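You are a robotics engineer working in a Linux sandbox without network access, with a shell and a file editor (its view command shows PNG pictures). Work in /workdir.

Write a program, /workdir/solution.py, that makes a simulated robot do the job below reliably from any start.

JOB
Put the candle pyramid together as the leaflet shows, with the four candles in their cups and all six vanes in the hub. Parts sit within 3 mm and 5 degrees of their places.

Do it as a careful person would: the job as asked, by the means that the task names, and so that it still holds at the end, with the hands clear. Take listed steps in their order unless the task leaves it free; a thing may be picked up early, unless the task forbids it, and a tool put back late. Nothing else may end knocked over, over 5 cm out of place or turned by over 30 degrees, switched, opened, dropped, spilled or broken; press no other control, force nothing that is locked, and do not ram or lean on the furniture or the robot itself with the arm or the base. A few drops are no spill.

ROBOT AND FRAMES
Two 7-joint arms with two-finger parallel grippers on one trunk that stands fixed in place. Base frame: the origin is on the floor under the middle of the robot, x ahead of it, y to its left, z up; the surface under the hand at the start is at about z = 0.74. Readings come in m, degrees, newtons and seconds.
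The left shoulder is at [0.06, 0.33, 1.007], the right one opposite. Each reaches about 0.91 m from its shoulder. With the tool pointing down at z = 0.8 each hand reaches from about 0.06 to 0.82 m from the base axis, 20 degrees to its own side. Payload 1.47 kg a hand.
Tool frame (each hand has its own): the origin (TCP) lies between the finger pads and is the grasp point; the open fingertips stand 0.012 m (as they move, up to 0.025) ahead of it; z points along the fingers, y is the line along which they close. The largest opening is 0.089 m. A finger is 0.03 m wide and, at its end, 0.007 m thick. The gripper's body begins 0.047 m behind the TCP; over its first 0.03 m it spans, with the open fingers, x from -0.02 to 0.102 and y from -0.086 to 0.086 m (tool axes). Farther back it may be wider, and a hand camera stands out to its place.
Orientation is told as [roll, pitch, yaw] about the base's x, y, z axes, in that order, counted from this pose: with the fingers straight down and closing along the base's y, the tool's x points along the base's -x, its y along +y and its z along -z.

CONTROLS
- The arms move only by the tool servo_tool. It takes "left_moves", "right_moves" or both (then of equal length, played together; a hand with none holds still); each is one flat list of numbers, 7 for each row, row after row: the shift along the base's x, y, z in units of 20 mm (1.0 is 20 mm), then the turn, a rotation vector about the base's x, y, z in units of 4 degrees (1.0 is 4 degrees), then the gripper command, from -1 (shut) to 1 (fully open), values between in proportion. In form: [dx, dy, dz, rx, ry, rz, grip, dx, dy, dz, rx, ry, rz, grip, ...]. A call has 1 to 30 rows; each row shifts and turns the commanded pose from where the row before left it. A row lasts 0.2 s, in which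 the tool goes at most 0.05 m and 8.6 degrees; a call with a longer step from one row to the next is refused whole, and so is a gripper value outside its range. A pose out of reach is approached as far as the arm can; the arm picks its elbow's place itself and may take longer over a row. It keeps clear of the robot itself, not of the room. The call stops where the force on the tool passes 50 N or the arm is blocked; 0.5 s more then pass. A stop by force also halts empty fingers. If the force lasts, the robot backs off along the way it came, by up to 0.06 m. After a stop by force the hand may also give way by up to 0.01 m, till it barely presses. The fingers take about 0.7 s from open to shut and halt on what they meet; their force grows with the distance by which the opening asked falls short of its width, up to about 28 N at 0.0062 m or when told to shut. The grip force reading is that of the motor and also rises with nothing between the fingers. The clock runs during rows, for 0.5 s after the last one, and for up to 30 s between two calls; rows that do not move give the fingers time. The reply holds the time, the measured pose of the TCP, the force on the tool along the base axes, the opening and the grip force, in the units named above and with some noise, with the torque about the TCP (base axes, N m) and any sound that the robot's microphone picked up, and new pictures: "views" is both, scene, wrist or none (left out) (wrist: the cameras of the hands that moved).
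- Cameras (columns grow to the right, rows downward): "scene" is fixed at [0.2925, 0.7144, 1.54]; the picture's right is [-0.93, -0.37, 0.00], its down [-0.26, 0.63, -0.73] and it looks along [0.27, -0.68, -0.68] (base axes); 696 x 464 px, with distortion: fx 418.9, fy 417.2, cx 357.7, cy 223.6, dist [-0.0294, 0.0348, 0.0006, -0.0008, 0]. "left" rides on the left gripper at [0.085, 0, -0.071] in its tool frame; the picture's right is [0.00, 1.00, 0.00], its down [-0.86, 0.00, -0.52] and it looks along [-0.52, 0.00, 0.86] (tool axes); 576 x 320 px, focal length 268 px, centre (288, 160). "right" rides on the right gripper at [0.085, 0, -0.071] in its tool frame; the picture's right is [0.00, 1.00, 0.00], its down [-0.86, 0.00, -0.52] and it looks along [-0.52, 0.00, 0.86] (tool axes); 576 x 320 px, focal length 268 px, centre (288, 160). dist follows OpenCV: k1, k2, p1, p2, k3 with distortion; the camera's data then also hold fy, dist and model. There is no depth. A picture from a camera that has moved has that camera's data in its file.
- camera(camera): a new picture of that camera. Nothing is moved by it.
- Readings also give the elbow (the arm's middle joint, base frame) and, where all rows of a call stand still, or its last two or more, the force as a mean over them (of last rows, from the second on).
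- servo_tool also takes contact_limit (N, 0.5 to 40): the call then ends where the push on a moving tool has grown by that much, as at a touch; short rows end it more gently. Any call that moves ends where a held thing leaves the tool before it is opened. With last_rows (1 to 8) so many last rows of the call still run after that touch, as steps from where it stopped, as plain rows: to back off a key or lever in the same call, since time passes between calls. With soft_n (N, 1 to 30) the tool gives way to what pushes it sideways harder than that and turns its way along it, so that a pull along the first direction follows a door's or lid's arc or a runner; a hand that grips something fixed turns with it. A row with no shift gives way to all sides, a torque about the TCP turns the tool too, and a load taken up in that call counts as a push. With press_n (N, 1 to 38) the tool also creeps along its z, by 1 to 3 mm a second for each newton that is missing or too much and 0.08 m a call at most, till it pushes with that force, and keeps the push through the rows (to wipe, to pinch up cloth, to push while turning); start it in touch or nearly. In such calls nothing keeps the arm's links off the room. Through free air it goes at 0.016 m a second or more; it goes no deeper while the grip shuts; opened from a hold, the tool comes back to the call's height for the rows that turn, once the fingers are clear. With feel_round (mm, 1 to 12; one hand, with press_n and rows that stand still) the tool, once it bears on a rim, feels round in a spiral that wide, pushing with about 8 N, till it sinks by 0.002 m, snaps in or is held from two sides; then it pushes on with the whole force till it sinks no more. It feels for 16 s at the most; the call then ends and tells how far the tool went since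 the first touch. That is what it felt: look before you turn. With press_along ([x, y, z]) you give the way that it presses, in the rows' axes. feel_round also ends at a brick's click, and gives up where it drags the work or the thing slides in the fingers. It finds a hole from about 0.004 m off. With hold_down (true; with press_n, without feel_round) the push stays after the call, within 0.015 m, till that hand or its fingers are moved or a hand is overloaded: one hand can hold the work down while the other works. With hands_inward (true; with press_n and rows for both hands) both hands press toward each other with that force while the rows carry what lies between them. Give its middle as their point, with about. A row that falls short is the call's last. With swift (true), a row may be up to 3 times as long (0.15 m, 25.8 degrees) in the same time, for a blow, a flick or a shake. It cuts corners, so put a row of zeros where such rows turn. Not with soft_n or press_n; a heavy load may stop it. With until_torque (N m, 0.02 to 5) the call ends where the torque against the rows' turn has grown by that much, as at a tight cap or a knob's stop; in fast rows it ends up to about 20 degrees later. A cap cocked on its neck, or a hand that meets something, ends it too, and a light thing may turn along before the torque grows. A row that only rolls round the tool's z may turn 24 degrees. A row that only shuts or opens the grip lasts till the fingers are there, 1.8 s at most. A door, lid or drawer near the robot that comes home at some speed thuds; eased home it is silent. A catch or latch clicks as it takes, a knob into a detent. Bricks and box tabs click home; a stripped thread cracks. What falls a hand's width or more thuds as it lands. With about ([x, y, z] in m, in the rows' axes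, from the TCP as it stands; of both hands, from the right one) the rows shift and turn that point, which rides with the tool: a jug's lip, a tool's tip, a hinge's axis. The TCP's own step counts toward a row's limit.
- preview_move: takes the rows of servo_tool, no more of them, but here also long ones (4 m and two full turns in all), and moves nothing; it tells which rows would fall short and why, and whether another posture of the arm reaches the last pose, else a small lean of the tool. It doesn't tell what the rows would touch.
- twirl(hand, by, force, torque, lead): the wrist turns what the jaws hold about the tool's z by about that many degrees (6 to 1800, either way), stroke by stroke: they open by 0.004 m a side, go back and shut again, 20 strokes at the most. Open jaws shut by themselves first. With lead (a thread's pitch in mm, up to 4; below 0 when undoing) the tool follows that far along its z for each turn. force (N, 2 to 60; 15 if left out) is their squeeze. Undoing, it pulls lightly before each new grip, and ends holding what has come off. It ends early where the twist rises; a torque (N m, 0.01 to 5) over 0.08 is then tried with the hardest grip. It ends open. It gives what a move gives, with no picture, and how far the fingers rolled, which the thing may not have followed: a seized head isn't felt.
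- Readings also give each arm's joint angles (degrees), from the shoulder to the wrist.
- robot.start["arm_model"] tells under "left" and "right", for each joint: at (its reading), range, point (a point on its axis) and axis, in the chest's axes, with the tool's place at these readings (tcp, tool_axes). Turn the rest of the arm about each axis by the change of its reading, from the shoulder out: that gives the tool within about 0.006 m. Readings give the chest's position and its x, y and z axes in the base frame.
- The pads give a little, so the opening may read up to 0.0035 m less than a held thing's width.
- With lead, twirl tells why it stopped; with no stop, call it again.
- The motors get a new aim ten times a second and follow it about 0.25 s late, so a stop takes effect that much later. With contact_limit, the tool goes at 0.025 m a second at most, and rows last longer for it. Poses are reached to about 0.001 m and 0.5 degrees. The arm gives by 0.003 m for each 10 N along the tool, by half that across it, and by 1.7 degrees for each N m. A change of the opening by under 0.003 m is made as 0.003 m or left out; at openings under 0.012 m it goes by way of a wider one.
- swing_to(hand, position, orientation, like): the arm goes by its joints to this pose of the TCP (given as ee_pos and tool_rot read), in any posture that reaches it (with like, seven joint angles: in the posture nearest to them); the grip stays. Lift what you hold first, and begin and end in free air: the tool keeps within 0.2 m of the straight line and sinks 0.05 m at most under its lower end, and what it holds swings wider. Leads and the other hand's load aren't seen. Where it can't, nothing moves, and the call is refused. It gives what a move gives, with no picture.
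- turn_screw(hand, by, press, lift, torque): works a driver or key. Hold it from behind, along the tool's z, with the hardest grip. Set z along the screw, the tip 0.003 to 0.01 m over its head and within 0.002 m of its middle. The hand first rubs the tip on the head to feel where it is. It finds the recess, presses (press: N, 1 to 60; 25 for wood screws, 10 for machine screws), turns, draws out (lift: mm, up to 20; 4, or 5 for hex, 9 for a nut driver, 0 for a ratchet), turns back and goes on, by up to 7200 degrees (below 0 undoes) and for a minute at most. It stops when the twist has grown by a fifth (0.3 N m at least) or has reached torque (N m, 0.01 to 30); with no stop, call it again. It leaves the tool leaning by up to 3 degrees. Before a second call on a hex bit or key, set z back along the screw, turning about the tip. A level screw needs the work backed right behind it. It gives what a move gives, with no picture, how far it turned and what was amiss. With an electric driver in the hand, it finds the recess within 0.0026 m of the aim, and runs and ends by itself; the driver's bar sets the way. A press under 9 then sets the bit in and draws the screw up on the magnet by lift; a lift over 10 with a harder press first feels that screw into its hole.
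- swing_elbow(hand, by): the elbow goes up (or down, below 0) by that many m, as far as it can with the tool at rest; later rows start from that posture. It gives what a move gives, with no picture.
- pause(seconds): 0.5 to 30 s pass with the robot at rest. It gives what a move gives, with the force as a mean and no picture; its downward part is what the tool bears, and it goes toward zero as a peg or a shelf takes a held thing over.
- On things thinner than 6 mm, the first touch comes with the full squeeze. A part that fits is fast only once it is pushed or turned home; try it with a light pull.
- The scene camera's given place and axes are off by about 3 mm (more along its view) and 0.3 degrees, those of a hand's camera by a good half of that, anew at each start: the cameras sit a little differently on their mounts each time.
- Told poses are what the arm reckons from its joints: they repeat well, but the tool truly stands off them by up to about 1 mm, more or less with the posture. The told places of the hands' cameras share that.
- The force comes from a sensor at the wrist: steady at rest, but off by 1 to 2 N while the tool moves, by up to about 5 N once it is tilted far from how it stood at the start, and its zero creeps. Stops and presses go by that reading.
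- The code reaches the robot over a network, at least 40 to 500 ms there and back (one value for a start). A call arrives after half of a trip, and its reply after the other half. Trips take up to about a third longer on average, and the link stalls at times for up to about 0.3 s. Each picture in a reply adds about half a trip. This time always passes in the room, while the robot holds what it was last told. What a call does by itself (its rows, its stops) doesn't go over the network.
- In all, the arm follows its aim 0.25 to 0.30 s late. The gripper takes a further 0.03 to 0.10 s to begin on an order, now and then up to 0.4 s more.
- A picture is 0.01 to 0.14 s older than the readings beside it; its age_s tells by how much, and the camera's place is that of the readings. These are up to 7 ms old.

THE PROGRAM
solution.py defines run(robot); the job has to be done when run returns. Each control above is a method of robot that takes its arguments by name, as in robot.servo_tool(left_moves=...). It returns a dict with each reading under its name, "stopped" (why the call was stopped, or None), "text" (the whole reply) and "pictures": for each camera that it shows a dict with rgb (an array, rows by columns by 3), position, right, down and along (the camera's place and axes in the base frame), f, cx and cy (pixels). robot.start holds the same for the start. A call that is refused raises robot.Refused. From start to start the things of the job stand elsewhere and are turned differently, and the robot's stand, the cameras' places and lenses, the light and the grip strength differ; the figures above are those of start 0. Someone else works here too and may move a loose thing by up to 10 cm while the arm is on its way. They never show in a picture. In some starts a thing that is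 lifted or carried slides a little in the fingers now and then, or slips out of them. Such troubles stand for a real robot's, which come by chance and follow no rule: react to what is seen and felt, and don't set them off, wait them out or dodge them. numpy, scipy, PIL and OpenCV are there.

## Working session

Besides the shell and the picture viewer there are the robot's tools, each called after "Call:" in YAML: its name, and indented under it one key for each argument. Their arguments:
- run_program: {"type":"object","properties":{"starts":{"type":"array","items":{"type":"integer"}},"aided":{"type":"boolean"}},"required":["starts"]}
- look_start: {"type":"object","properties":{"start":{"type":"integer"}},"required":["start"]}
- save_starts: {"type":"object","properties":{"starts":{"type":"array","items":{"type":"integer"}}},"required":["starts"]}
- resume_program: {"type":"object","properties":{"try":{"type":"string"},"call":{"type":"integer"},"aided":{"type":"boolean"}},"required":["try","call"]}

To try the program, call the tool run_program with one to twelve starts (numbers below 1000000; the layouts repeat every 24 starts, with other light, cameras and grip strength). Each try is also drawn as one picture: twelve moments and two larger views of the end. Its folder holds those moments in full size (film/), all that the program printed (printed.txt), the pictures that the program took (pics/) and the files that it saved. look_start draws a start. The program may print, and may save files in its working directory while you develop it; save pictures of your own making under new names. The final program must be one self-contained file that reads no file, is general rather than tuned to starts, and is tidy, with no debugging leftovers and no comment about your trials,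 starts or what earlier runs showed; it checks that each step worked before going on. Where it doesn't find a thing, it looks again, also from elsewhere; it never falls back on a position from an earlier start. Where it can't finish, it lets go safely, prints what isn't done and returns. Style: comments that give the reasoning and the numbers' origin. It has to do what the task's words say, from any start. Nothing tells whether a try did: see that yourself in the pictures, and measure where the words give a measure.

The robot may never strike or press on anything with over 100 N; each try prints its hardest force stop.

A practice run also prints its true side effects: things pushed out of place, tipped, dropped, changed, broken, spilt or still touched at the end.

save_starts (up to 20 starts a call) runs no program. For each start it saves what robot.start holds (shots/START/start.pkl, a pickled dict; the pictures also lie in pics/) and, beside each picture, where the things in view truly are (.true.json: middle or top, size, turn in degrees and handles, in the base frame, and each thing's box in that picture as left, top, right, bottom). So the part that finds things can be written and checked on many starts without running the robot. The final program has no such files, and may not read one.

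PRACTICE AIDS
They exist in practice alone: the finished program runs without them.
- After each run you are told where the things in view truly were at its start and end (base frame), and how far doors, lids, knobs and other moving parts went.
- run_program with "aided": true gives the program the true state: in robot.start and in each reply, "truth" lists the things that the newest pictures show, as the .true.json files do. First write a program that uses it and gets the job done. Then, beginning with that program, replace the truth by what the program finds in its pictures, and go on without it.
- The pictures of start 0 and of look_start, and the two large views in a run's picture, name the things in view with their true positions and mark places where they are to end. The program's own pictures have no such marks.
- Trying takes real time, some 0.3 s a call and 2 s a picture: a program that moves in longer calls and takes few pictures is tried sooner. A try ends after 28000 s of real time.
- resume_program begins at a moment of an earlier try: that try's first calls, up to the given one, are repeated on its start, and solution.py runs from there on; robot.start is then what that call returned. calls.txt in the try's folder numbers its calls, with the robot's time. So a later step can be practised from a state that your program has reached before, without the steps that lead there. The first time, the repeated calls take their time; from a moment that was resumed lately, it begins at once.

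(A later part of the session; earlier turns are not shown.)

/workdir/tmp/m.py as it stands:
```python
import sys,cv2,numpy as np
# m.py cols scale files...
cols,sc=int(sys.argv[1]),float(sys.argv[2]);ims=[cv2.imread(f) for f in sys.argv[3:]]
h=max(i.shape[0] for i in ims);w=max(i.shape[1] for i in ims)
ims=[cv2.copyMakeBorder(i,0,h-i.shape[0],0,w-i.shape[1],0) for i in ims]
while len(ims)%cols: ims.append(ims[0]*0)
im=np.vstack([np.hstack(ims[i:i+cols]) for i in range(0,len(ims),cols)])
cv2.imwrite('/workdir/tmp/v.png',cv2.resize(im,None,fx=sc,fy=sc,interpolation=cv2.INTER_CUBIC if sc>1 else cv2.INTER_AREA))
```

Call:
run_program:
  starts: [9036,9037,9038,9039,9040,9041,9042,9043,9044,9045,9046,9047]

```text
start 9036: the program ran to its end; ended at 1754 s after 925 calls; force stops 0; side effects: none; picture: runs/069_start9036/film.png
truly, at the start (base frame, m): pyramid base middle [0.544, -0.011, 0.764], turned -93.0 degrees; turntable middle [0.672, -0.221, 0.854], turned -80.0 degrees; wooden fir tree middle [0.571, -0.343, 0.777], turned 93.0 degrees; pillar middle [0.676, -0.36, 0.825], turned -62.0 degrees; pillar middle [0.7, -0.404, 0.825], turned -62.0 degrees; bridge bar middle [0.379, 0.278, 0.747], turned 141.0 degrees; candle middle [0.449, -0.166, 0.781], turned -125.0 degrees; candle middle [0.486, -0.193, 0.781], turned -125.0 degrees; candle middle [0.422, -0.204, 0.781], turned -125.0 degrees; candle middle [0.46, -0.23, 0.781], turned -125.0 degrees; vane hub middle [0.567, 0.176, 0.765], turned -83.0 degrees; vane middle [0.848, 0.527, 0.753], turned 12.0 degrees; vane middle [0.524, 0.497, 0.753], turned 91.0 degrees; vane middle [0.578, 0.366, 0.753], turned 69.0 degrees; vane middle [0.723, 0.269, 0.763], turned 0.0 degrees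; vane middle [0.736, -0.085, 0.753], turned -120.0 degrees
truly, at the end (base frame, m): pyramid base middle [0.544, -0.011, 0.764], turned -93.0 degrees; turntable middle [0.544, -0.01, 0.872], turned 171.0 degrees; wooden fir tree middle [0.545, -0.011, 0.855], turned 115.0 degrees; pillar middle [0.54, -0.089, 0.844], turned -123.0 degrees; pillar middle [0.548, 0.067, 0.844], turned -33.0 degrees; bridge bar middle [0.544, -0.011, 0.914], turned -93.0 degrees; candle middle [0.612, 0.037, 0.799], turned 73.0 degrees; candle middle [0.607, -0.065, 0.799], turned -146.0 degrees; candle middle [0.476, -0.059, 0.799], turned 34.0 degrees; candle middle [0.481, 0.043, 0.799], turned 87.0 degrees; vane hub middle [0.545, -0.01, 0.966], turned -93.0 degrees; vane middle [0.474, -0.047, 0.966], turned -153.0 degrees; vane middle [0.478, 0.032, 0.966], turned 147.0 degrees
Setback: the vane has rolled over where it was laid down.
Setback: the left hand didn't get hold of the vane.
Setback: the vane isn't in the fingers as it should be.
Setback: the vane has rolled over where it was laid down.
The candle pyramid is put together.

start 9037: the program ran to its end; ended at 1328 s after 729 calls; force stops 0; side effects: none; picture: runs/069_start9037/film.png
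truly, at the start (base frame, m): pyramid base middle [0.642, -0.008, 0.764], turned -92.0 degrees; turntable middle [0.454, -0.282, 0.848], turned -104.0 degrees; wooden fir tree middle [0.581, -0.177, 0.777], turned 156.0 degrees; pillar middle [0.734, -0.359, 0.825], turned -100.0 degrees; pillar middle [0.725, -0.408, 0.825], turned -100.0 degrees; bridge bar middle [0.547, 0.385, 0.747], turned -168.0 degrees; candle middle [0.59, -0.295, 0.781], turned -90.0 degrees; candle middle [0.636, -0.294, 0.781], turned -90.0 degrees; candle middle [0.59, -0.341, 0.781], turned -90.0 degrees; candle middle [0.636, -0.34, 0.781], turned -90.0 degrees; vane hub middle [0.54, 0.181, 0.765], turned -121.0 degrees; vane middle [0.831, 0.52, 0.753], turned 52.0 degrees; vane middle [0.768, 0.364, 0.763], turned 0.0 degrees; vane middle [0.768, 0.312, 0.763], turned 0.0 degrees; vane middle [0.683, 0.466, 0.753], turned -85.0 degrees; vane middle [0.767, 0.208, 0.763], turned 0.0 degrees
truly, at the end (base frame, m): pyramid base middle [0.642, -0.008, 0.764], turned -92.0 degrees; turntable middle [0.641, -0.008, 0.872], turned 59.0 degrees; wooden fir tree middle [0.641, -0.008, 0.855], turned -57.0 degrees; pillar middle [0.644, 0.071, 0.844], turned -62.0 degrees; pillar middle [0.64, -0.086, 0.844], turned -61.0 degrees; bridge bar middle [0.642, -0.008, 0.914], turned -92.0 degrees; candle middle [0.706, -0.06, 0.799], turned 53.0 degrees; candle middle [0.709, 0.041, 0.799], turned -170.0 degrees; candle middle [0.575, -0.057, 0.799], turned 144.0 degrees; candle middle [0.578, 0.046, 0.799], turned 88.0 degrees; vane hub middle [0.641, -0.009, 0.966], turned -120.0 degrees; vane middle [0.601, -0.077, 0.964], turned -120.0 degrees; vane middle [0.72, -0.009, 0.966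], turned 0.0 degrees; vane middle [0.68, -0.077, 0.965], turned -60.0 degrees; vane middle [0.601, 0.06, 0.966], turned 120.0 degrees; vane middle [0.681, 0.059, 0.967], turned 60.0 degrees
The candle pyramid is put together.

start 9038: the program ran to its end; ended at 1236 s after 775 calls; force stops 0; side effects: none; picture: runs/069_start9038/film.png
truly, at the start (base frame, m): pyramid base middle [0.619, -0.057, 0.764], turned -80.0 degrees; turntable middle [0.696, -0.261, 0.854], turned -89.0 degrees; wooden fir tree middle [0.422, -0.229, 0.777], turned 168.0 degrees; pillar middle [0.694, -0.389, 0.825], turned -106.0 degrees; pillar middle [0.679, -0.437, 0.825], turned -106.0 degrees; bridge bar middle [0.601, 0.288, 0.747], turned 94.0 degrees; candle middle [0.55, -0.262, 0.781], turned -90.0 degrees; candle middle [0.596, -0.262, 0.781], turned -90.0 degrees; candle middle [0.55, -0.308, 0.781], turned -90.0 degrees; candle middle [0.596, -0.308, 0.781], turned -90.0 degrees; vane hub middle [0.589, 0.129, 0.765], turned -89.0 degrees; vane middle [0.723, 0.375, 0.763], turned 0.0 degrees; vane middle [0.342, 0.057, 0.753], turned 117.0 degrees; vane middle [0.657, 0.467, 0.753], turned -156.0 degrees; vane middle [0.723, 0.219, 0.763], turned 0.0 degrees; vane middle [0.723, 0.167, 0.763], turned 0.0 degrees
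truly, at the end (base frame, m): pyramid base middle [0.619, -0.057, 0.764], turned -80.0 degrees; turntable middle [0.618, -0.056, 0.872], turned -67.0 degrees; wooden fir tree middle [0.619, -0.056, 0.855], turned -58.0 degrees; pillar middle [0.606, 0.02, 0.844], turned 174.0 degrees; pillar middle [0.632, -0.134, 0.844], turned -81.0 degrees; bridge bar middle [0.619, -0.057, 0.914], turned -80.0 degrees; candle middle [0.675, 0.004, 0.799], turned -175.0 degrees; candle middle [0.563, -0.118, 0.799], turned 67.0 degrees; candle middle [0.692, -0.096, 0.799], turned -33.0 degrees; candle middle [0.546, -0.018, 0.799], turned 98.0 degrees; vane hub middle [0.618, -0.056, 0.966], turned -82.0 degrees; vane middle [0.607, 0.023, 0.965], turned 98.0 degrees; vane middle [0.556, -0.105, 0.966], turned -142.0 degrees; vane middle [0.544, -0.026, 0.965], turned 158.0 degrees; vane middle [0.629, -0.134, 0.966], turned -82.0 degrees; vane middle [0.691, -0.085, 0.966], turned -22.0 degrees
Setback: the vane has rolled over where it was laid down.
The candle pyramid is put together.

start 9039: the program ran to its end; ended at 1133 s after 666 calls; force stops 0; side effects: none; picture: runs/069_start9039/film.png
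truly, at the start (base frame, m): pyramid base middle [0.509, 0.04, 0.764], turned -23.0 degrees; turntable middle [0.877, -0.145, 0.848], turned -103.0 degrees; wooden fir tree middle [0.747, -0.439, 0.777], turned 119.0 degrees; pillar middle [0.707, -0.307, 0.825], turned -92.0 degrees; pillar middle [0.705, -0.357, 0.825], turned -92.0 degrees; bridge bar middle [0.464, 0.336, 0.747], turned 109.0 degrees; candle middle [0.533, -0.254, 0.781], turned -112.0 degrees; candle middle [0.576, -0.271, 0.781], turned -112.0 degrees; candle middle [0.516, -0.297, 0.781], turned -112.0 degrees; candle middle [0.559, -0.314, 0.781], turned -112.0 degrees; vane hub middle [0.594, 0.243, 0.765], turned 5.0 degrees; vane middle [0.773, 0.425, 0.763], turned 0.0 degrees; vane middle [0.741, 0.529, 0.753], turned 32.0 degrees; vane middle [0.606, 0.339, 0.753], turned -166.0 degrees; vane middle [0.773, 0.269, 0.763], turned 0.0 degrees; vane middle [0.773, 0.217, 0.763], turned 0.0 degrees
truly, at the end (base frame, m): pyramid base middle [0.51, 0.039, 0.764], turned -23.0 degrees; turntable middle [0.509, 0.04, 0.872], turned -55.0 degrees; wooden fir tree middle [0.509, 0.041, 0.855], turned 67.0 degrees; pillar middle [0.438, 0.07, 0.844], turned 172.0 degrees; pillar middle [0.582, 0.009, 0.844], turned 67.0 degrees; bridge bar middle [0.51, 0.04, 0.914], turned 157.0 degrees; candle middle [0.488, 0.12, 0.799], turned -76.0 degrees; candle middle [0.437, -0.001, 0.799], turned -177.0 degrees; candle middle [0.582, 0.08, 0.799], turned -134.0 degrees; candle middle [0.531, -0.04, 0.799], turned 138.0 degrees; vane hub middle [0.509, 0.041, 0.966], turned 22.0 degrees; vane middle [0.571, -0.008, 0.966], turned -38.0 degrees; vane middle [0.436, 0.011, 0.965], turned -158.0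 degrees; vane middle [0.447, 0.09, 0.965], turned 142.0 degrees; vane middle [0.583, 0.07, 0.966], turned 22.0 degrees; vane middle [0.498, -0.038, 0.966], turned -98.0 degrees
The candle pyramid is put together.

start 9040: the program ran to its end; ended at 1185 s after 738 calls; force stops 0; side effects: none; picture: runs/069_start9040/film.png
truly, at the start (base frame, m): pyramid base middle [0.563, -0.102, 0.764], turned -92.0 degrees; turntable middle [0.847, -0.277, 0.838], turned -62.0 degrees; wooden fir tree middle [0.348, -0.44, 0.777], turned 43.0 degrees; pillar middle [0.727, -0.42, 0.825], turned -108.0 degrees; pillar middle [0.712, -0.468, 0.825], turned -108.0 degrees; bridge bar middle [0.418, 0.106, 0.747], turned 30.0 degrees; candle middle [0.557, -0.361, 0.781], turned -106.0 degrees; candle middle [0.601, -0.373, 0.781], turned -106.0 degrees; candle middle [0.544, -0.405, 0.781], turned -106.0 degrees; candle middle [0.589, -0.418, 0.781], turned -106.0 degrees; vane hub middle [0.592, 0.134, 0.765], turned -179.0 degrees; vane middle [0.723, 0.325, 0.763], turned 0.0 degrees; vane middle [0.723, 0.273, 0.763], turned 0.0 degrees; vane middle [0.817, 0.415, 0.753], turned 12.0 degrees; vane middle [0.469, 0.378, 0.753], turned -173.0 degrees; vane middle [0.723, 0.117, 0.763], turned 0.0 degrees
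truly, at the end (base frame, m): pyramid base middle [0.563, -0.102, 0.764], turned -92.0 degrees; turntable middle [0.563, -0.103, 0.872], turned 1.0 degrees; wooden fir tree middle [0.563, -0.103, 0.855], turned -40.0 degrees; pillar middle [0.566, -0.024, 0.844], turned -137.0 degrees; pillar middle [0.56, -0.18, 0.844], turned -61.0 degrees; bridge bar middle [0.564, -0.103, 0.914], turned 88.0 degrees; candle middle [0.496, -0.151, 0.799], turned 152.0 degrees; candle middle [0.626, -0.156, 0.799], turned -144.0 degrees; candle middle [0.63, -0.054, 0.799], turned 107.0 degrees; candle middle [0.5, -0.049, 0.799], turned 122.0 degrees; vane hub middle [0.563, -0.103, 0.966], turned -168.0 degrees; vane middle [0.539, -0.179, 0.965], turned -108.0 degrees; vane middle [0.64, -0.086, 0.966], turned 12.0 degrees; vane middle [0.587, -0.028, 0.966], turned 72.0 degrees; vane middle [0.485, -0.121, 0.965], turned -168.0 degrees; vane middle [0.616, -0.162, 0.965], turned -48.0 degrees
Setback: the vane has rolled over where it was laid down.
The candle pyramid is put together.

start 9041: the program ran to its end; ended at 1323 s after 826 calls; force stops 0; side effects: none; picture: runs/069_start9041/film.png
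truly, at the start (base frame, m): pyramid base middle [0.654, -0.006, 0.764], turned -90.0 degrees; turntable middle [0.717, -0.192, 0.854], turned -91.0 degrees; wooden fir tree middle [0.389, -0.105, 0.777], turned 160.0 degrees; pillar middle [0.806, -0.308, 0.825], turned -102.0 degrees; pillar middle [0.795, -0.357, 0.825], turned -102.0 degrees; bridge bar middle [0.368, 0.16, 0.747], turned -145.0 degrees; candle middle [0.55, -0.297, 0.781], turned -86.0 degrees; candle middle [0.596, -0.294, 0.781], turned -86.0 degrees; candle middle [0.554, -0.343, 0.781], turned -86.0 degrees; candle middle [0.599, -0.34, 0.781], turned -86.0 degrees; vane hub middle [0.634, 0.199, 0.765], turned -93.0 degrees; vane middle [0.748, 0.531, 0.753], turned 94.0 degrees; vane middle [0.773, 0.373, 0.763], turned 0.0 degrees; vane middle [0.444, 0.339, 0.753], turned 78.0 degrees; vane middle [0.773, 0.269, 0.763], turned 0.0 degrees; vane middle [0.773, 0.217, 0.763], turned 0.0 degrees
truly, at the end (base frame, m): pyramid base middle [0.654, -0.006, 0.764], turned -90.0 degrees; turntable middle [0.655, -0.005, 0.872], turned -79.0 degrees; wooden fir tree middle [0.655, -0.005, 0.855], turned -23.0 degrees; pillar middle [0.654, 0.072, 0.844], turned -74.0 degrees; pillar middle [0.654, -0.084, 0.844], turned -75.0 degrees; bridge bar middle [0.655, -0.006, 0.914], turned -90.0 degrees; candle middle [0.72, 0.046, 0.799], turned -92.0 degrees; candle middle [0.589, 0.045, 0.799], turned 12.0 degrees; candle middle [0.72, -0.057, 0.799], turned -77.0 degrees; candle middle [0.589, -0.057, 0.799], turned 61.0 degrees; vane hub middle [0.655, -0.005, 0.966], turned -74.0 degrees; vane middle [0.633, 0.071, 0.965], turned 106.0 degrees; vane middle [0.578, 0.014, 0.966], turned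 166.0 degrees; vane middle [0.6, -0.062, 0.966], turned -134.0 degrees; vane middle [0.677, -0.081, 0.966], turned -74.0 degrees; vane middle [0.732, -0.024, 0.965], turned -14.0 degrees
Setback: the tree has slipped out of the right hand.
Setback: the vane has rolled over where it was laid down.
The candle pyramid is put together.

start 9042: the program ran to its end; ended at 1655 s after 1069 calls; force stops 0; side effects: none; picture: runs/069_start9042/film.png
truly, at the start (base frame, m): pyramid base middle [0.571, -0.006, 0.764], turned -97.0 degrees; turntable middle [0.732, -0.211, 0.854], turned -109.0 degrees; wooden fir tree middle [0.49, -0.199, 0.777], turned -91.0 degrees; pillar middle [0.745, -0.335, 0.825], turned -62.0 degrees; pillar middle [0.769, -0.379, 0.825], turned -62.0 degrees; bridge bar middle [0.316, 0.016, 0.747], turned -86.0 degrees; candle middle [0.441, -0.285, 0.781], turned -68.0 degrees; candle middle [0.484, -0.268, 0.781], turned -68.0 degrees; candle middle [0.458, -0.327, 0.781], turned -68.0 degrees; candle middle [0.501, -0.31, 0.781], turned -68.0 degrees; vane hub middle [0.566, 0.189, 0.765], turned -106.0 degrees; vane middle [0.532, 0.391, 0.753], turned -12.0 degrees; vane middle [0.66, 0.45, 0.757], turned -91.0 degrees; vane middle [0.735, 0.432, 0.753], turned -92.0 degrees; vane middle [0.4, 0.193, 0.753], turned 172.0 degrees; vane middle [0.723, 0.217, 0.763], turned 0.0 degrees
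truly, at the end (base frame, m): pyramid base middle [0.571, -0.006, 0.764], turned -97.0 degrees; turntable middle [0.571, -0.006, 0.872], turned -86.0 degrees; wooden fir tree middle [0.572, -0.006, 0.855], turned 106.0 degrees; pillar middle [0.562, -0.083, 0.844], turned 54.0 degrees; pillar middle [0.581, 0.072, 0.844], turned -37.0 degrees; bridge bar middle [0.572, -0.006, 0.914], turned -97.0 degrees; candle middle [0.63, -0.064, 0.799], turned 108.0 degrees; candle middle [0.5, -0.048, 0.799], turned 75.0 degrees; candle middle [0.643, 0.037, 0.799], turned 138.0 degrees; candle middle [0.513, 0.053, 0.799], turned 120.0 degrees; vane hub middle [0.571, -0.006, 0.966], turned 113.0 degrees; vane middle [0.541, 0.067, 0.966], turned 113.0 degrees; vane middle [0.602, -0.079, 0.965], turned -67.0 degrees; vane middle [0.493, 0.004, 0.965], turned 173.0 degrees; vane middle [0.62, 0.056, 0.966], turned 53.0 degrees; vane middle [0.65, -0.017, 0.966], turned -7.0 degrees
Setback: the vane has rolled over where it was laid down.
Setback: the tree isn't where it was seen.
Setback: found no way to a seat for the bar.
Setback: found no way to a seat for the bar.
Setback: the vane has rolled over where it was laid down.
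The candle pyramid is put together.

start 9043: the program ran to its end; ended at 1230 s after 765 calls; force stops 0; side effects: none; picture: runs/069_start9043/film.png
truly, at the start (base frame, m): pyramid base middle [0.47, -0.042, 0.764], turned 4.0 degrees; turntable middle [0.889, -0.185, 0.838], turned 88.0 degrees; wooden fir tree middle [0.336, -0.255, 0.777], turned -79.0 degrees; pillar middle [0.697, -0.344, 0.825], turned -93.0 degrees; pillar middle [0.694, -0.394, 0.825], turned -93.0 degrees; bridge bar middle [0.486, 0.211, 0.747], turned -87.0 degrees; candle middle [0.52, -0.273, 0.781], turned -110.0 degrees; candle middle [0.563, -0.288, 0.781], turned -110.0 degrees; candle middle [0.504, -0.316, 0.781], turned -110.0 degrees; candle middle [0.547, -0.331, 0.781], turned -110.0 degrees; vane hub middle [0.575, 0.164, 0.765], turned -76.0 degrees; vane middle [0.553, 0.462, 0.753], turned -166.0 degrees; vane middle [0.723, 0.373, 0.763], turned 0.0 degrees; vane middle [0.558, 0.3, 0.753], turned -94.0 degrees; vane middle [0.723, 0.269, 0.763], turned 0.0 degrees; vane middle [0.405, 0.211, 0.753], turned 86.0 degrees
truly, at the end (base frame, m): pyramid base middle [0.47, -0.041, 0.764], turned 4.0 degrees; turntable middle [0.47, -0.041, 0.872], turned -159.0 degrees; wooden fir tree middle [0.47, -0.041, 0.855], turned 40.0 degrees; pillar middle [0.392, -0.046, 0.844], turned 169.0 degrees; pillar middle [0.548, -0.036, 0.844], turned -26.0 degrees; bridge bar middle [0.47, -0.041, 0.914], turned -177.0 degrees; candle middle [0.517, 0.028, 0.799], turned -4.0 degrees; candle middle [0.424, -0.11, 0.799], turned 104.0 degrees; candle middle [0.415, 0.021, 0.799], turned -68.0 degrees; candle middle [0.525, -0.103, 0.799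], turned -37.0 degrees; vane hub middle [0.469, -0.041, 0.966], turned 168.0 degrees; vane middle [0.416, -0.1, 0.966], turned -132.0 degrees; vane middle [0.522, 0.018, 0.966], turned 48.0 degrees; vane middle [0.546, -0.057, 0.966], turned -12.0 degrees; vane middle [0.494, -0.116, 0.966], turned -72.0 degrees; vane middle [0.391, -0.025, 0.965], turned 168.0 degrees
Setback: the vane has slipped out of the left hand.
The candle pyramid is put together.

start 9044: the program ran to its end; ended at 1315 s after 751 calls; force stops 0; side effects: none; picture: runs/069_start9044/film.png
truly, at the start (base frame, m): pyramid base middle [0.594, -0.01, 0.764], turned -92.0 degrees; turntable middle [0.699, -0.223, 0.854], turned -90.0 degrees; wooden fir tree middle [0.491, -0.171, 0.777], turned -179.0 degrees; pillar middle [0.772, -0.336, 0.825], turned -103.0 degrees; pillar middle [0.761, -0.385, 0.825], turned -103.0 degrees; bridge bar middle [0.363, -0.026, 0.747], turned 114.0 degrees; candle middle [0.522, -0.302, 0.781], turned -119.0 degrees; candle middle [0.562, -0.325, 0.781], turned -119.0 degrees; candle middle [0.5, -0.343, 0.781], turned -119.0 degrees; candle middle [0.54, -0.365, 0.781], turned -119.0 degrees; vane hub middle [0.58, 0.175, 0.765], turned 173.0 degrees; vane middle [0.723, 0.425, 0.763], turned 0.0 degrees; vane middle [0.57, 0.372, 0.753], turned -65.0 degrees; vane middle [0.723, 0.321, 0.763], turned 0.0 degrees; vane middle [0.64, 0.54, 0.753], turned 4.0 degrees; vane middle [0.416, 0.302, 0.753], turned 33.0 degrees
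truly, at the end (base frame, m): pyramid base middle [0.594, -0.01, 0.764], turned -92.0 degrees; turntable middle [0.594, -0.009, 0.872], turned -78.0 degrees; wooden fir tree middle [0.594, -0.01, 0.855], turned -147.0 degrees; pillar middle [0.598, 0.068, 0.844], turned -78.0 degrees; pillar middle [0.591, -0.087, 0.844], turned -78.0 degrees; bridge bar middle [0.595, -0.01, 0.914], turned -92.0 degrees; candle middle [0.658, -0.063, 0.799], turned 110.0 degrees; candle middle [0.531, 0.044, 0.799], turned -3.0 degrees; candle middle [0.662, 0.038, 0.799], turned -135.0 degrees; candle middle [0.527, -0.058, 0.799], turned 75.0 degrees; vane hub middle [0.594, -0.009, 0.966], turned -92.0 degrees; vane middle [0.592, -0.088, 0.966], turned -92.0 degrees; vane middle [0.596, 0.07, 0.965], turned 88.0 degrees; vane middle [0.664, 0.028, 0.966], turned 28.0 degrees; vane middle [0.524, -0.047, 0.965], turned -152.0 degrees; vane middle [0.527, 0.032, 0.965], turned 148.0 degrees
Setback: the right hand didn't get hold of the bar.
The candle pyramid is put together.

start 9045: the program ran to its end; ended at 1653 s after 1069 calls; force stops 0; side effects: none; picture: runs/069_start9045/film.png
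truly, at the start (base frame, m): pyramid base middle [0.617, -0.155, 0.764], turned -92.0 degrees; turntable middle [0.514, -0.592, 0.848], turned -146.0 degrees; wooden fir tree middle [0.398, -0.229, 0.777], turned -48.0 degrees; pillar middle [0.803, -0.472, 0.825], turned -111.0 degrees; pillar middle [0.785, -0.519, 0.825], turned -111.0 degrees; bridge bar middle [0.507, 0.001, 0.747], turned 7.0 degrees; candle middle [0.505, -0.423, 0.781], turned -96.0 degrees; candle middle [0.551, -0.428, 0.781], turned -96.0 degrees; candle middle [0.5, -0.468, 0.781], turned -96.0 degrees; candle middle [0.546, -0.474, 0.781], turned -96.0 degrees; vane hub middle [0.589, 0.221, 0.765], turned 3.0 degrees; vane middle [0.568, 0.35, 0.753], turned 11.0 degrees; vane middle [0.723, 0.223, 0.763], turned 0.0 degrees; vane middle [0.723, 0.171, 0.763], turned 0.0 degrees; vane middle [0.396, 0.176, 0.753], turned 113.0 degrees; vane middle [0.723, 0.067, 0.763], turned 0.0 degrees
truly, at the end (base frame, m): pyramid base middle [0.617, -0.154, 0.764], turned -93.0 degrees; turntable middle [0.617, -0.154, 0.872], turned 141.0 degrees; wooden fir tree middle [0.616, -0.154, 0.855], turned 63.0 degrees; pillar middle [0.613, -0.232, 0.844], turned -2.0 degrees; pillar middle [0.62, -0.076, 0.844], turned -153.0 degrees; bridge bar middle [0.617, -0.154, 0.914], turned -93.0 degrees; candle middle [0.549, -0.202, 0.799], turned 132.0 degrees; candle middle [0.554, -0.1, 0.799], turned 1.0 degrees; candle middle [0.685, -0.106, 0.799], turned -26.0 degrees; candle middle [0.68, -0.208, 0.799], turned -129.0 degrees; vane hub middle [0.616, -0.155, 0.966], turned 43.0 degrees; vane middle [0.558, -0.209, 0.965], turned -137.0 degrees; vane middle [0.634, -0.232, 0.965], turned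 -77.0 degrees; vane middle [0.599, -0.078, 0.966], turned 103.0 degrees; vane middle [0.675, -0.102, 0.966], turned 43.0 degrees; vane middle [0.692, -0.179, 0.965], turned -17.0 degrees
Setback: the vane has rolled over where it was laid down.
Setback: the turntable isn't in the fingers as it should be.
Setback: the hub has slipped out of the left hand.
Setback: the vane has rolled over where it was laid down.
Setback: the vane has slipped out of the left hand.
Setback: the vane has slipped out of the left hand.
The candle pyramid is put together.

start 9046: the program ran to its end; ended at 1631 s after 953 calls; force stops 0; side effects: none; picture: runs/069_start9046/film.png
truly, at the start (base frame, m): pyramid base middle [0.572, -0.11, 0.764], turned -99.0 degrees; turntable middle [0.846, -0.265, 0.848], turned -71.0 degrees; wooden fir tree middle [0.321, -0.208, 0.777], turned -60.0 degrees; pillar middle [0.75, -0.454, 0.825], turned -99.0 degrees; pillar middle [0.743, -0.503, 0.825], turned -99.0 degrees; bridge bar middle [0.561, 0.261, 0.747], turned 73.0 degrees; candle middle [0.587, -0.405, 0.781], turned -108.0 degrees; candle middle [0.63, -0.419, 0.781], turned -108.0 degrees; candle middle [0.572, -0.449, 0.781], turned -108.0 degrees; candle middle [0.616, -0.463, 0.781], turned -108.0 degrees; vane hub middle [0.566, 0.094, 0.765], turned -94.0 degrees; vane middle [0.713, 0.32, 0.763], turned 2.0 degrees; vane middle [0.399, 0.195, 0.753], turned 174.0 degrees; vane middle [0.716, 0.216, 0.763], turned 2.0 degrees; vane middle [0.693, 0.433, 0.753], turned 84.0 degrees; vane middle [0.719, 0.112, 0.763], turned 2.0 degrees
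truly, at the end (base frame, m): pyramid base middle [0.572, -0.111, 0.764], turned -99.0 degrees; turntable middle [0.572, -0.111, 0.872], turned -69.0 degrees; wooden fir tree middle [0.573, -0.112, 0.855], turned -12.0 degrees; pillar middle [0.561, -0.188, 0.844], turned 34.0 degrees; pillar middle [0.585, -0.034, 0.844], turned -69.0 degrees; bridge bar middle [0.573, -0.111, 0.914], turned 81.0 degrees; candle middle [0.5, -0.151, 0.799], turned 44.0 degrees; candle middle [0.645, -0.07, 0.799], turned -24.0 degrees; candle middle [0.516, -0.05, 0.799], turned -81.0 degrees; candle middle [0.629, -0.171, 0.799], turned 126.0 degrees; vane hub middle [0.572, -0.112, 0.966], turned -115.0 degrees; vane middle [0.527, -0.047, 0.966], turned 125.0 degrees; vane middle [0.493, -0.119, 0.965], turned -175.0 degrees; vane middle [0.651, -0.105, 0.966], turned 5.0 degrees; vane middle [0.539, -0.184, 0.965], turned -115.0 degrees; vane middle [0.618, -0.177, 0.965], turned -55.0 degrees
Setback: the vane has rolled over where it was laid down.
Setback: the right arm didn't get where it was sent (it fell short).
Setback: the turntable has slipped out of the right hand.
Setback: the vane has rolled over where it was laid down.
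The candle pyramid is put together.

start 9047: the program ran to its end; ended at 1052 s after 653 calls; force stops 0; side effects: none; picture: runs/069_start9047/film.png
truly, at the start (base frame, m): pyramid base middle [0.458, -0.047, 0.764], turned -50.0 degrees; turntable middle [0.784, -0.104, 0.854], turned -79.0 degrees; wooden fir tree middle [0.798, -0.233, 0.777], turned -16.0 degrees; pillar middle [0.721, -0.353, 0.825], turned -96.0 degrees; pillar middle [0.716, -0.403, 0.825], turned -96.0 degrees; bridge bar middle [0.394, 0.249, 0.747], turned 61.0 degrees; candle middle [0.491, -0.272, 0.781], turned -58.0 degrees; candle middle [0.53, -0.247, 0.781], turned -58.0 degrees; candle middle [0.516, -0.311, 0.781], turned -58.0 degrees; candle middle [0.555, -0.286, 0.781], turned -58.0 degrees; vane hub middle [0.566, 0.204, 0.765], turned -92.0 degrees; vane middle [0.498, 0.475, 0.753], turned 154.0 degrees; vane middle [0.723, 0.373, 0.763], turned 0.0 degrees; vane middle [0.723, 0.321, 0.763], turned 0.0 degrees; vane middle [0.554, 0.368, 0.753], turned 143.0 degrees; vane middle [0.723, 0.217, 0.763], turned 0.0 degrees
truly, at the end (base frame, m): pyramid base middle [0.458, -0.047, 0.764], turned -50.0 degrees; turntable middle [0.459, -0.048, 0.872], turned -133.0 degrees; wooden fir tree middle [0.459, -0.048, 0.855], turned 122.0 degrees; pillar middle [0.408, 0.012, 0.844], turned -80.0 degrees; pillar middle [0.509, -0.107, 0.844], turned 41.0 degrees; bridge bar middle [0.459, -0.047, 0.914], turned 130.0 degrees; candle middle [0.541, -0.044, 0.799], turned -94.0 degrees; candle middle [0.376, -0.051, 0.799], turned -164.0 degrees; candle middle [0.475, 0.034, 0.799], turned 132.0 degrees; candle middle [0.442, -0.128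, 0.799], turned -86.0 degrees; vane hub middle [0.459, -0.048, 0.966], turned -139.0 degrees; vane middle [0.444, 0.03, 0.966], turned 101.0 degrees; vane middle [0.474, -0.126, 0.965], turned -79.0 degrees; vane middle [0.519, 0.004, 0.966], turned 41.0 degrees; vane middle [0.384, -0.023, 0.966], turned 161.0 degrees; vane middle [0.4, -0.1, 0.965], turned -139.0 degrees
The candle pyramid is put together.
```

```bash
cd /workdir; f=""; for r in runs/069_*; do f="$f $(ls $r/pics/*.png | sort -V | tail -6 | head -1)"; done; echo $f; python3 tmp/m.py 3 0.9 $f; cmp solution.py tmp/final_069.py && echo same; wc solution.py
```

```text
runs/069_start9036/pics/954_right.png runs/069_start9037/pics/755_right.png runs/069_start9038/pics/801_left.png runs/069_start9039/pics/692_right.png runs/069_start9040/pics/767_right.png runs/069_start9041/pics/848_right.png runs/069_start9042/pics/1096_right.png runs/069_start9043/pics/792_right.png runs/069_start9044/pics/776_right.png runs/069_start9045/pics/1097_right.png runs/069_start9046/pics/984_right.png runs/069_start9047/pics/677_right.png
same
  2577  16276 132102 solution.py
```

View /workdir/tmp/v.png

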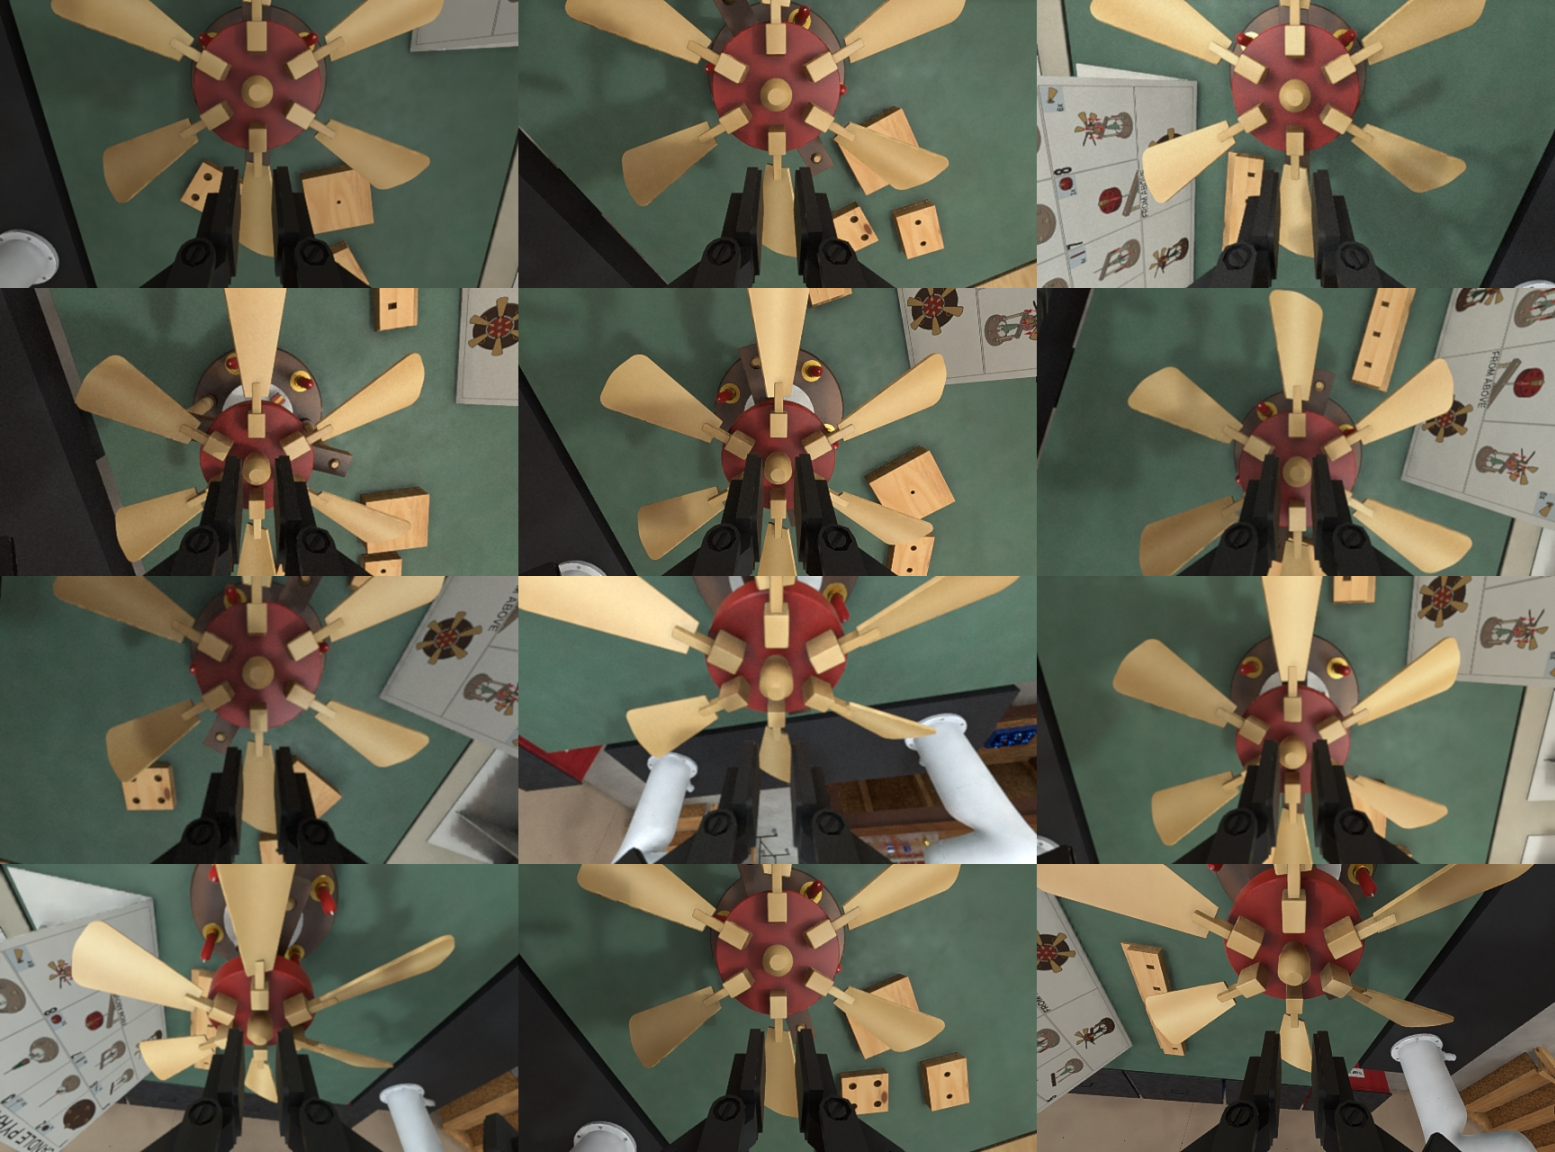

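```bash
cd /workdir; ls runs/069_start9036 runs/069_start9036/film; cat tmp/m.py; for r in runs/069_*; do echo "$r: $(tail -1 $r/printed.txt)"; done; grep -nE "open\(|pickle|truth|imwrite|\.save\(|np\.load|import " solution.py; grep -niE "start [0-9]|runs/|trial|debug|earlier run" solution.py
```

```text
runs/069_start9036:
calls.txt
film
film.png
pics
printed.txt
solution.py

runs/069_start9036/film:
00_0s.png
01_43s.png
02_113s.png
03_171s.png
04_257s.png
05_420s.png
06_586s.png
07_899s.png
08_1048s.png
09_1230s.png
10_1516s.png
11_1754s.png
import sys,cv2,numpy as np
# m.py cols scale files...
cols,sc=int(sys.argv[1]),float(sys.argv[2]);ims=[cv2.imread(f) for f in sys.argv[3:]]
h=max(i.shape[0] for i in ims);w=max(i.shape[1] for i in ims)
ims=[cv2.copyMakeBorder(i,0,h-i.shape[0],0,w-i.shape[1],0) for i in ims]
while len(ims)%cols: ims.append(ims[0]*0)
im=np.vstack([np.hstack(ims[i:i+cols]) for i in range(0,len(ims),cols)])
cv2.imwrite('/workdir/tmp/v.png',cv2.resize(im,None,fx=sc,fy=sc,interpolation=cv2.INTER_CUBIC if sc>1 else cv2.INTER_AREA))
runs/069_start9036: The candle pyramid is put together.
runs/069_start9037: The candle pyramid is put together.
runs/069_start9038: The candle pyramid is put together.
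runs/069_start9039: The candle pyramid is put together.
runs/069_start9040: The candle pyramid is put together.
runs/069_start9041: The candle pyramid is put together.
runs/069_start9042: The candle pyramid is put together.
runs/069_start9043: The candle pyramid is put together.
runs/069_start9044: The candle pyramid is put together.
runs/069_start9045: The candle pyramid is put together.
runs/069_start9046: The candle pyramid is put together.
runs/069_start9047: The candle pyramid is put together.
10:import contextlib
11:import functools
12:import itertools
13:from dataclasses import dataclass, replace
14:from typing import Callable, Sequence
16:import cv2
17:import numpy as np
18:from scipy import ndimage
19:from scipy.spatial import ConvexHull, KDTree
20:from scipy.spatial.distance import cdist
21:from scipy.spatial.transform import Rotation, Slerp
2375:    def ease_open(self):
2390:            self.ease_open()
```

```bash
cd /workdir; for r in runs/069_*; do cmp $r/solution.py solution.py; done; f=""; for r in runs/069_*; do f="$f $(ls $r/film/11_*.png)"; done; python3 -c "
import cv2,sys
print(cv2.imread('$(echo $f | cut -d' ' -f1)').shape)"; python3 tmp/m.py 3 0.9 $f
```

```text
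(400, 640, 3)
```

View /workdir/runs/069_start9036/film.png

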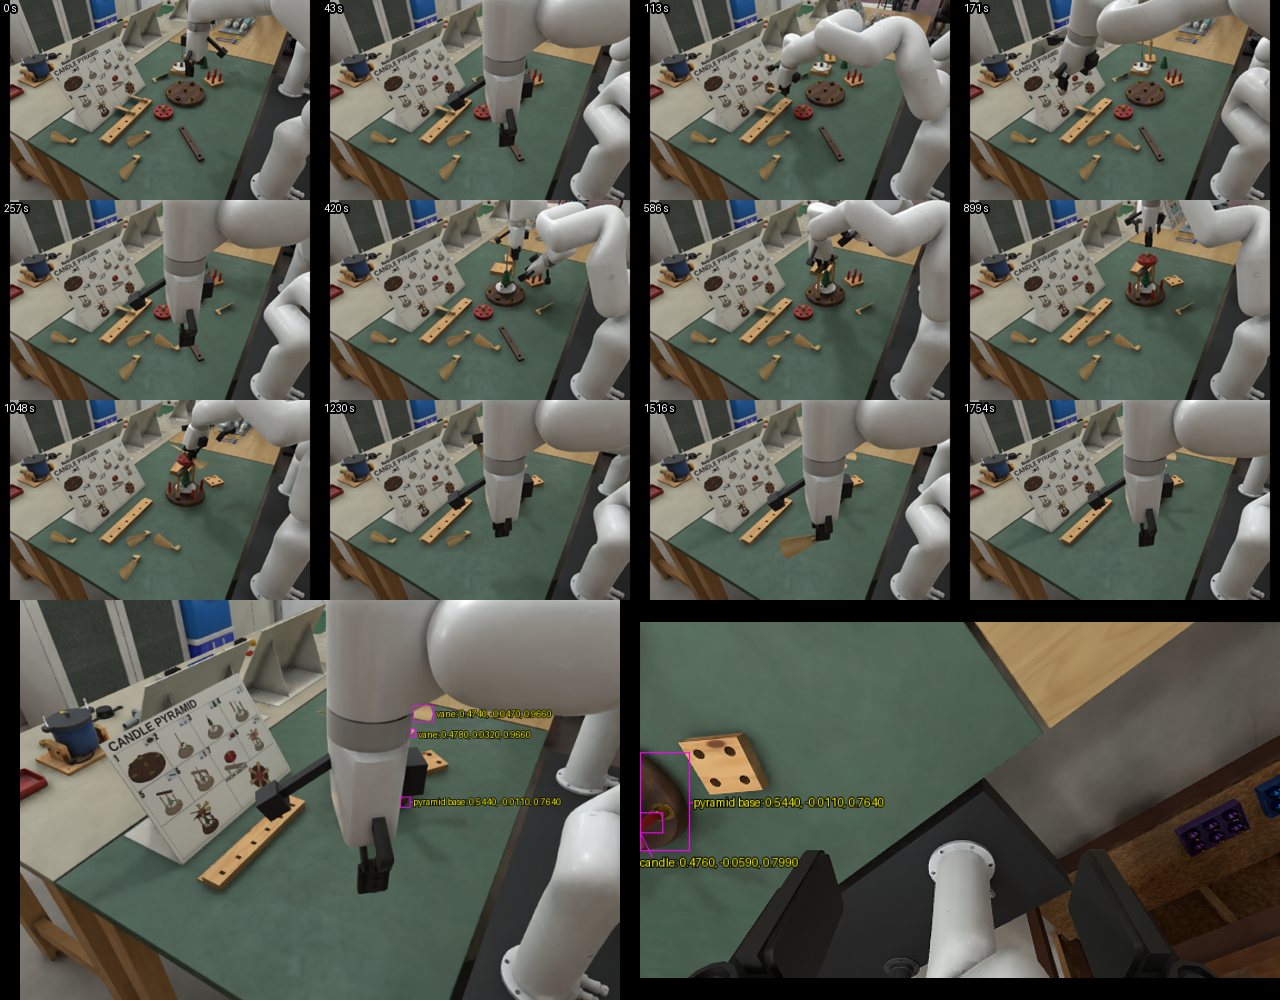

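View /workdir/tmp/v.png

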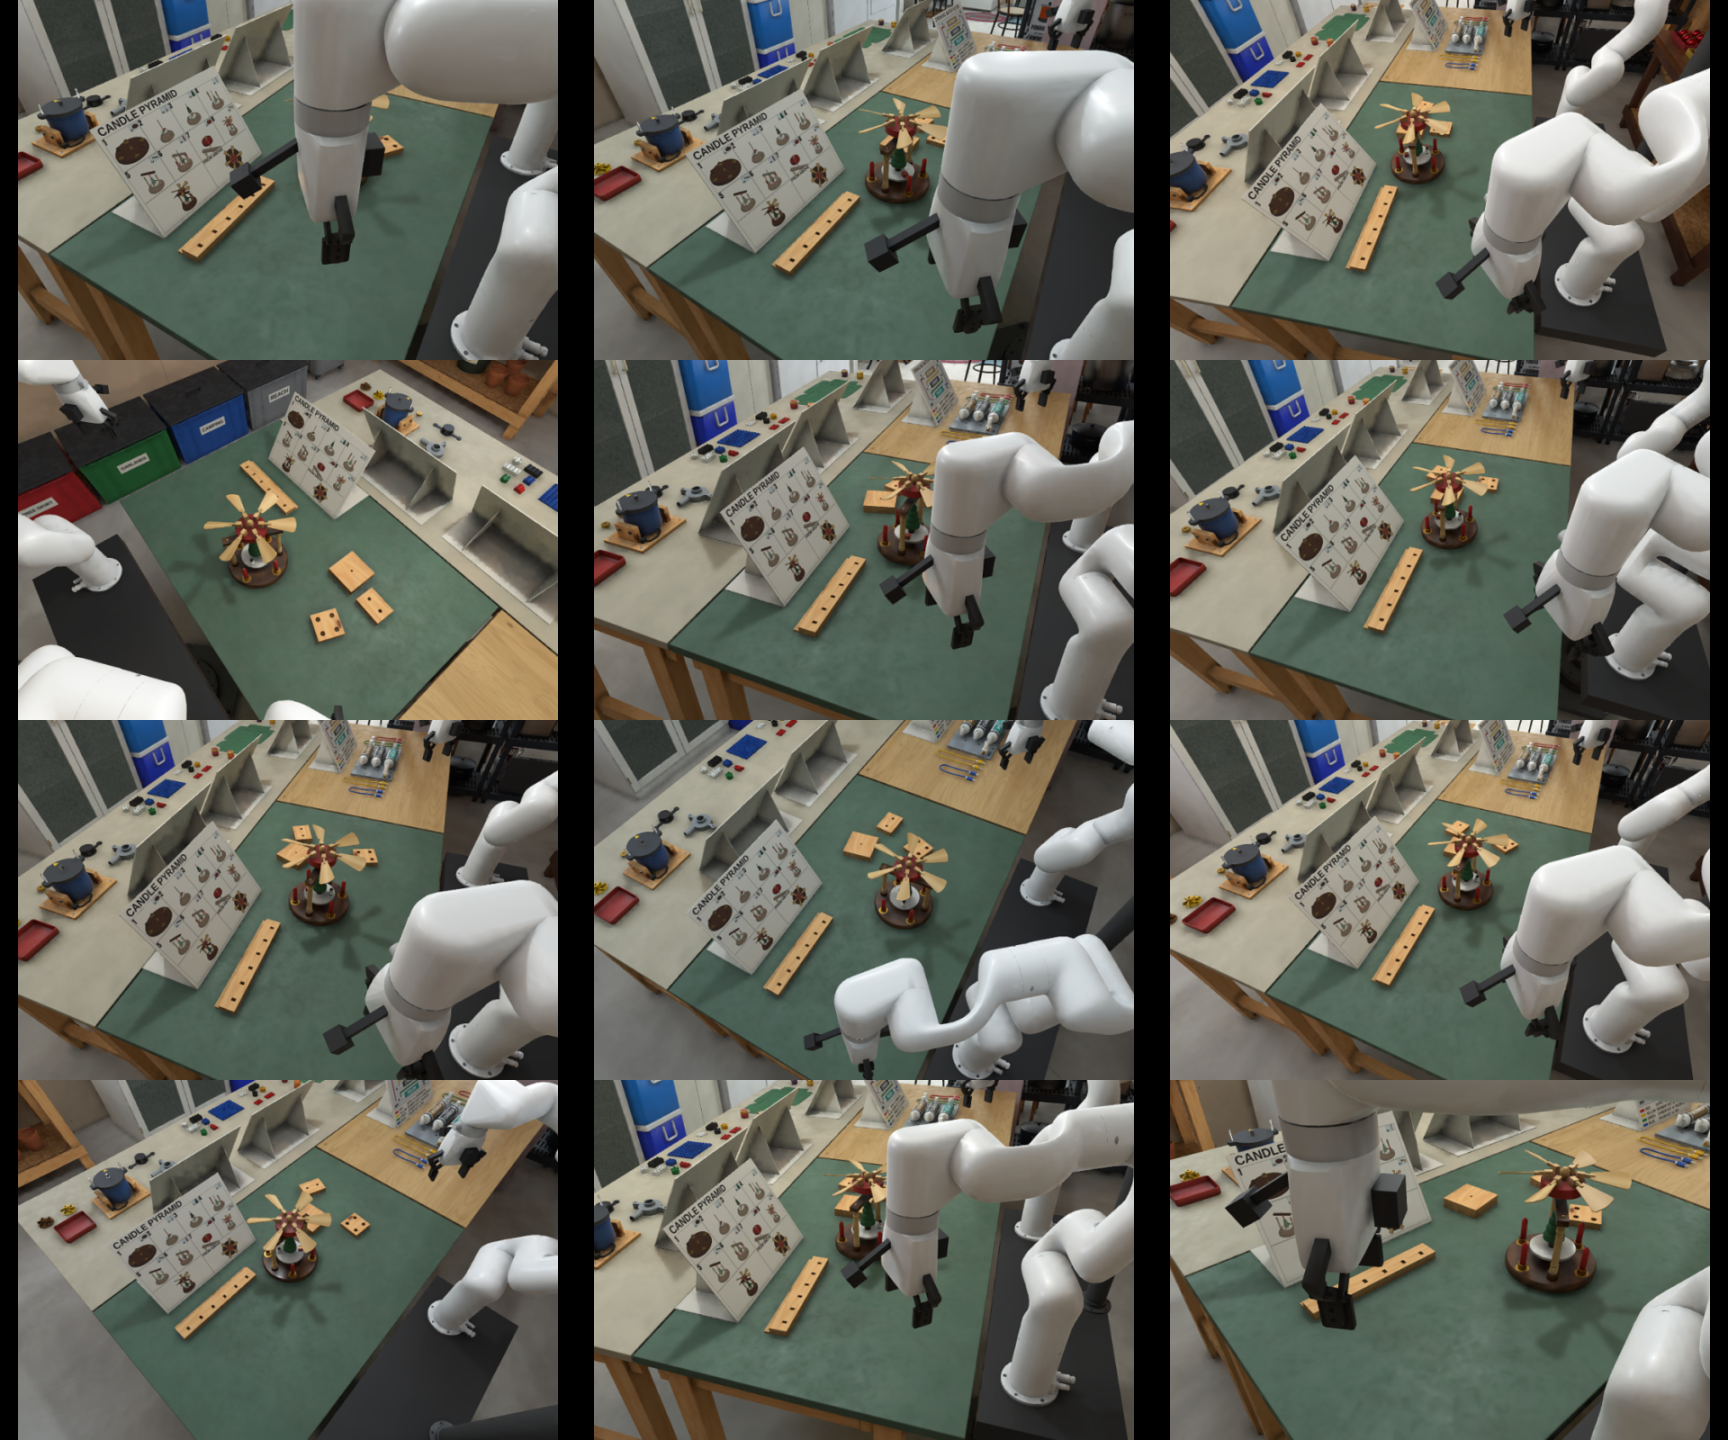

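```bash
cd /workdir; f=""; for s in 9036 9040 9046; do f="$f $(ls runs/069_start$s/pics/*.png | sort -V | tail -4)"; done; echo $f; python3 tmp/m.py 4 0.85 $f
```

```text
runs/069_start9036/pics/964_right.png runs/069_start9036/pics/968_right.png runs/069_start9036/pics/977_left.png runs/069_start9036/pics/983_left.png runs/069_start9040/pics/777_right.png runs/069_start9040/pics/781_right.png runs/069_start9040/pics/789_left.png runs/069_start9040/pics/792_left.png runs/069_start9046/pics/993_right.png runs/069_start9046/pics/1000_right.png runs/069_start9046/pics/1008_left.png runs/069_start9046/pics/1014_left.png
```

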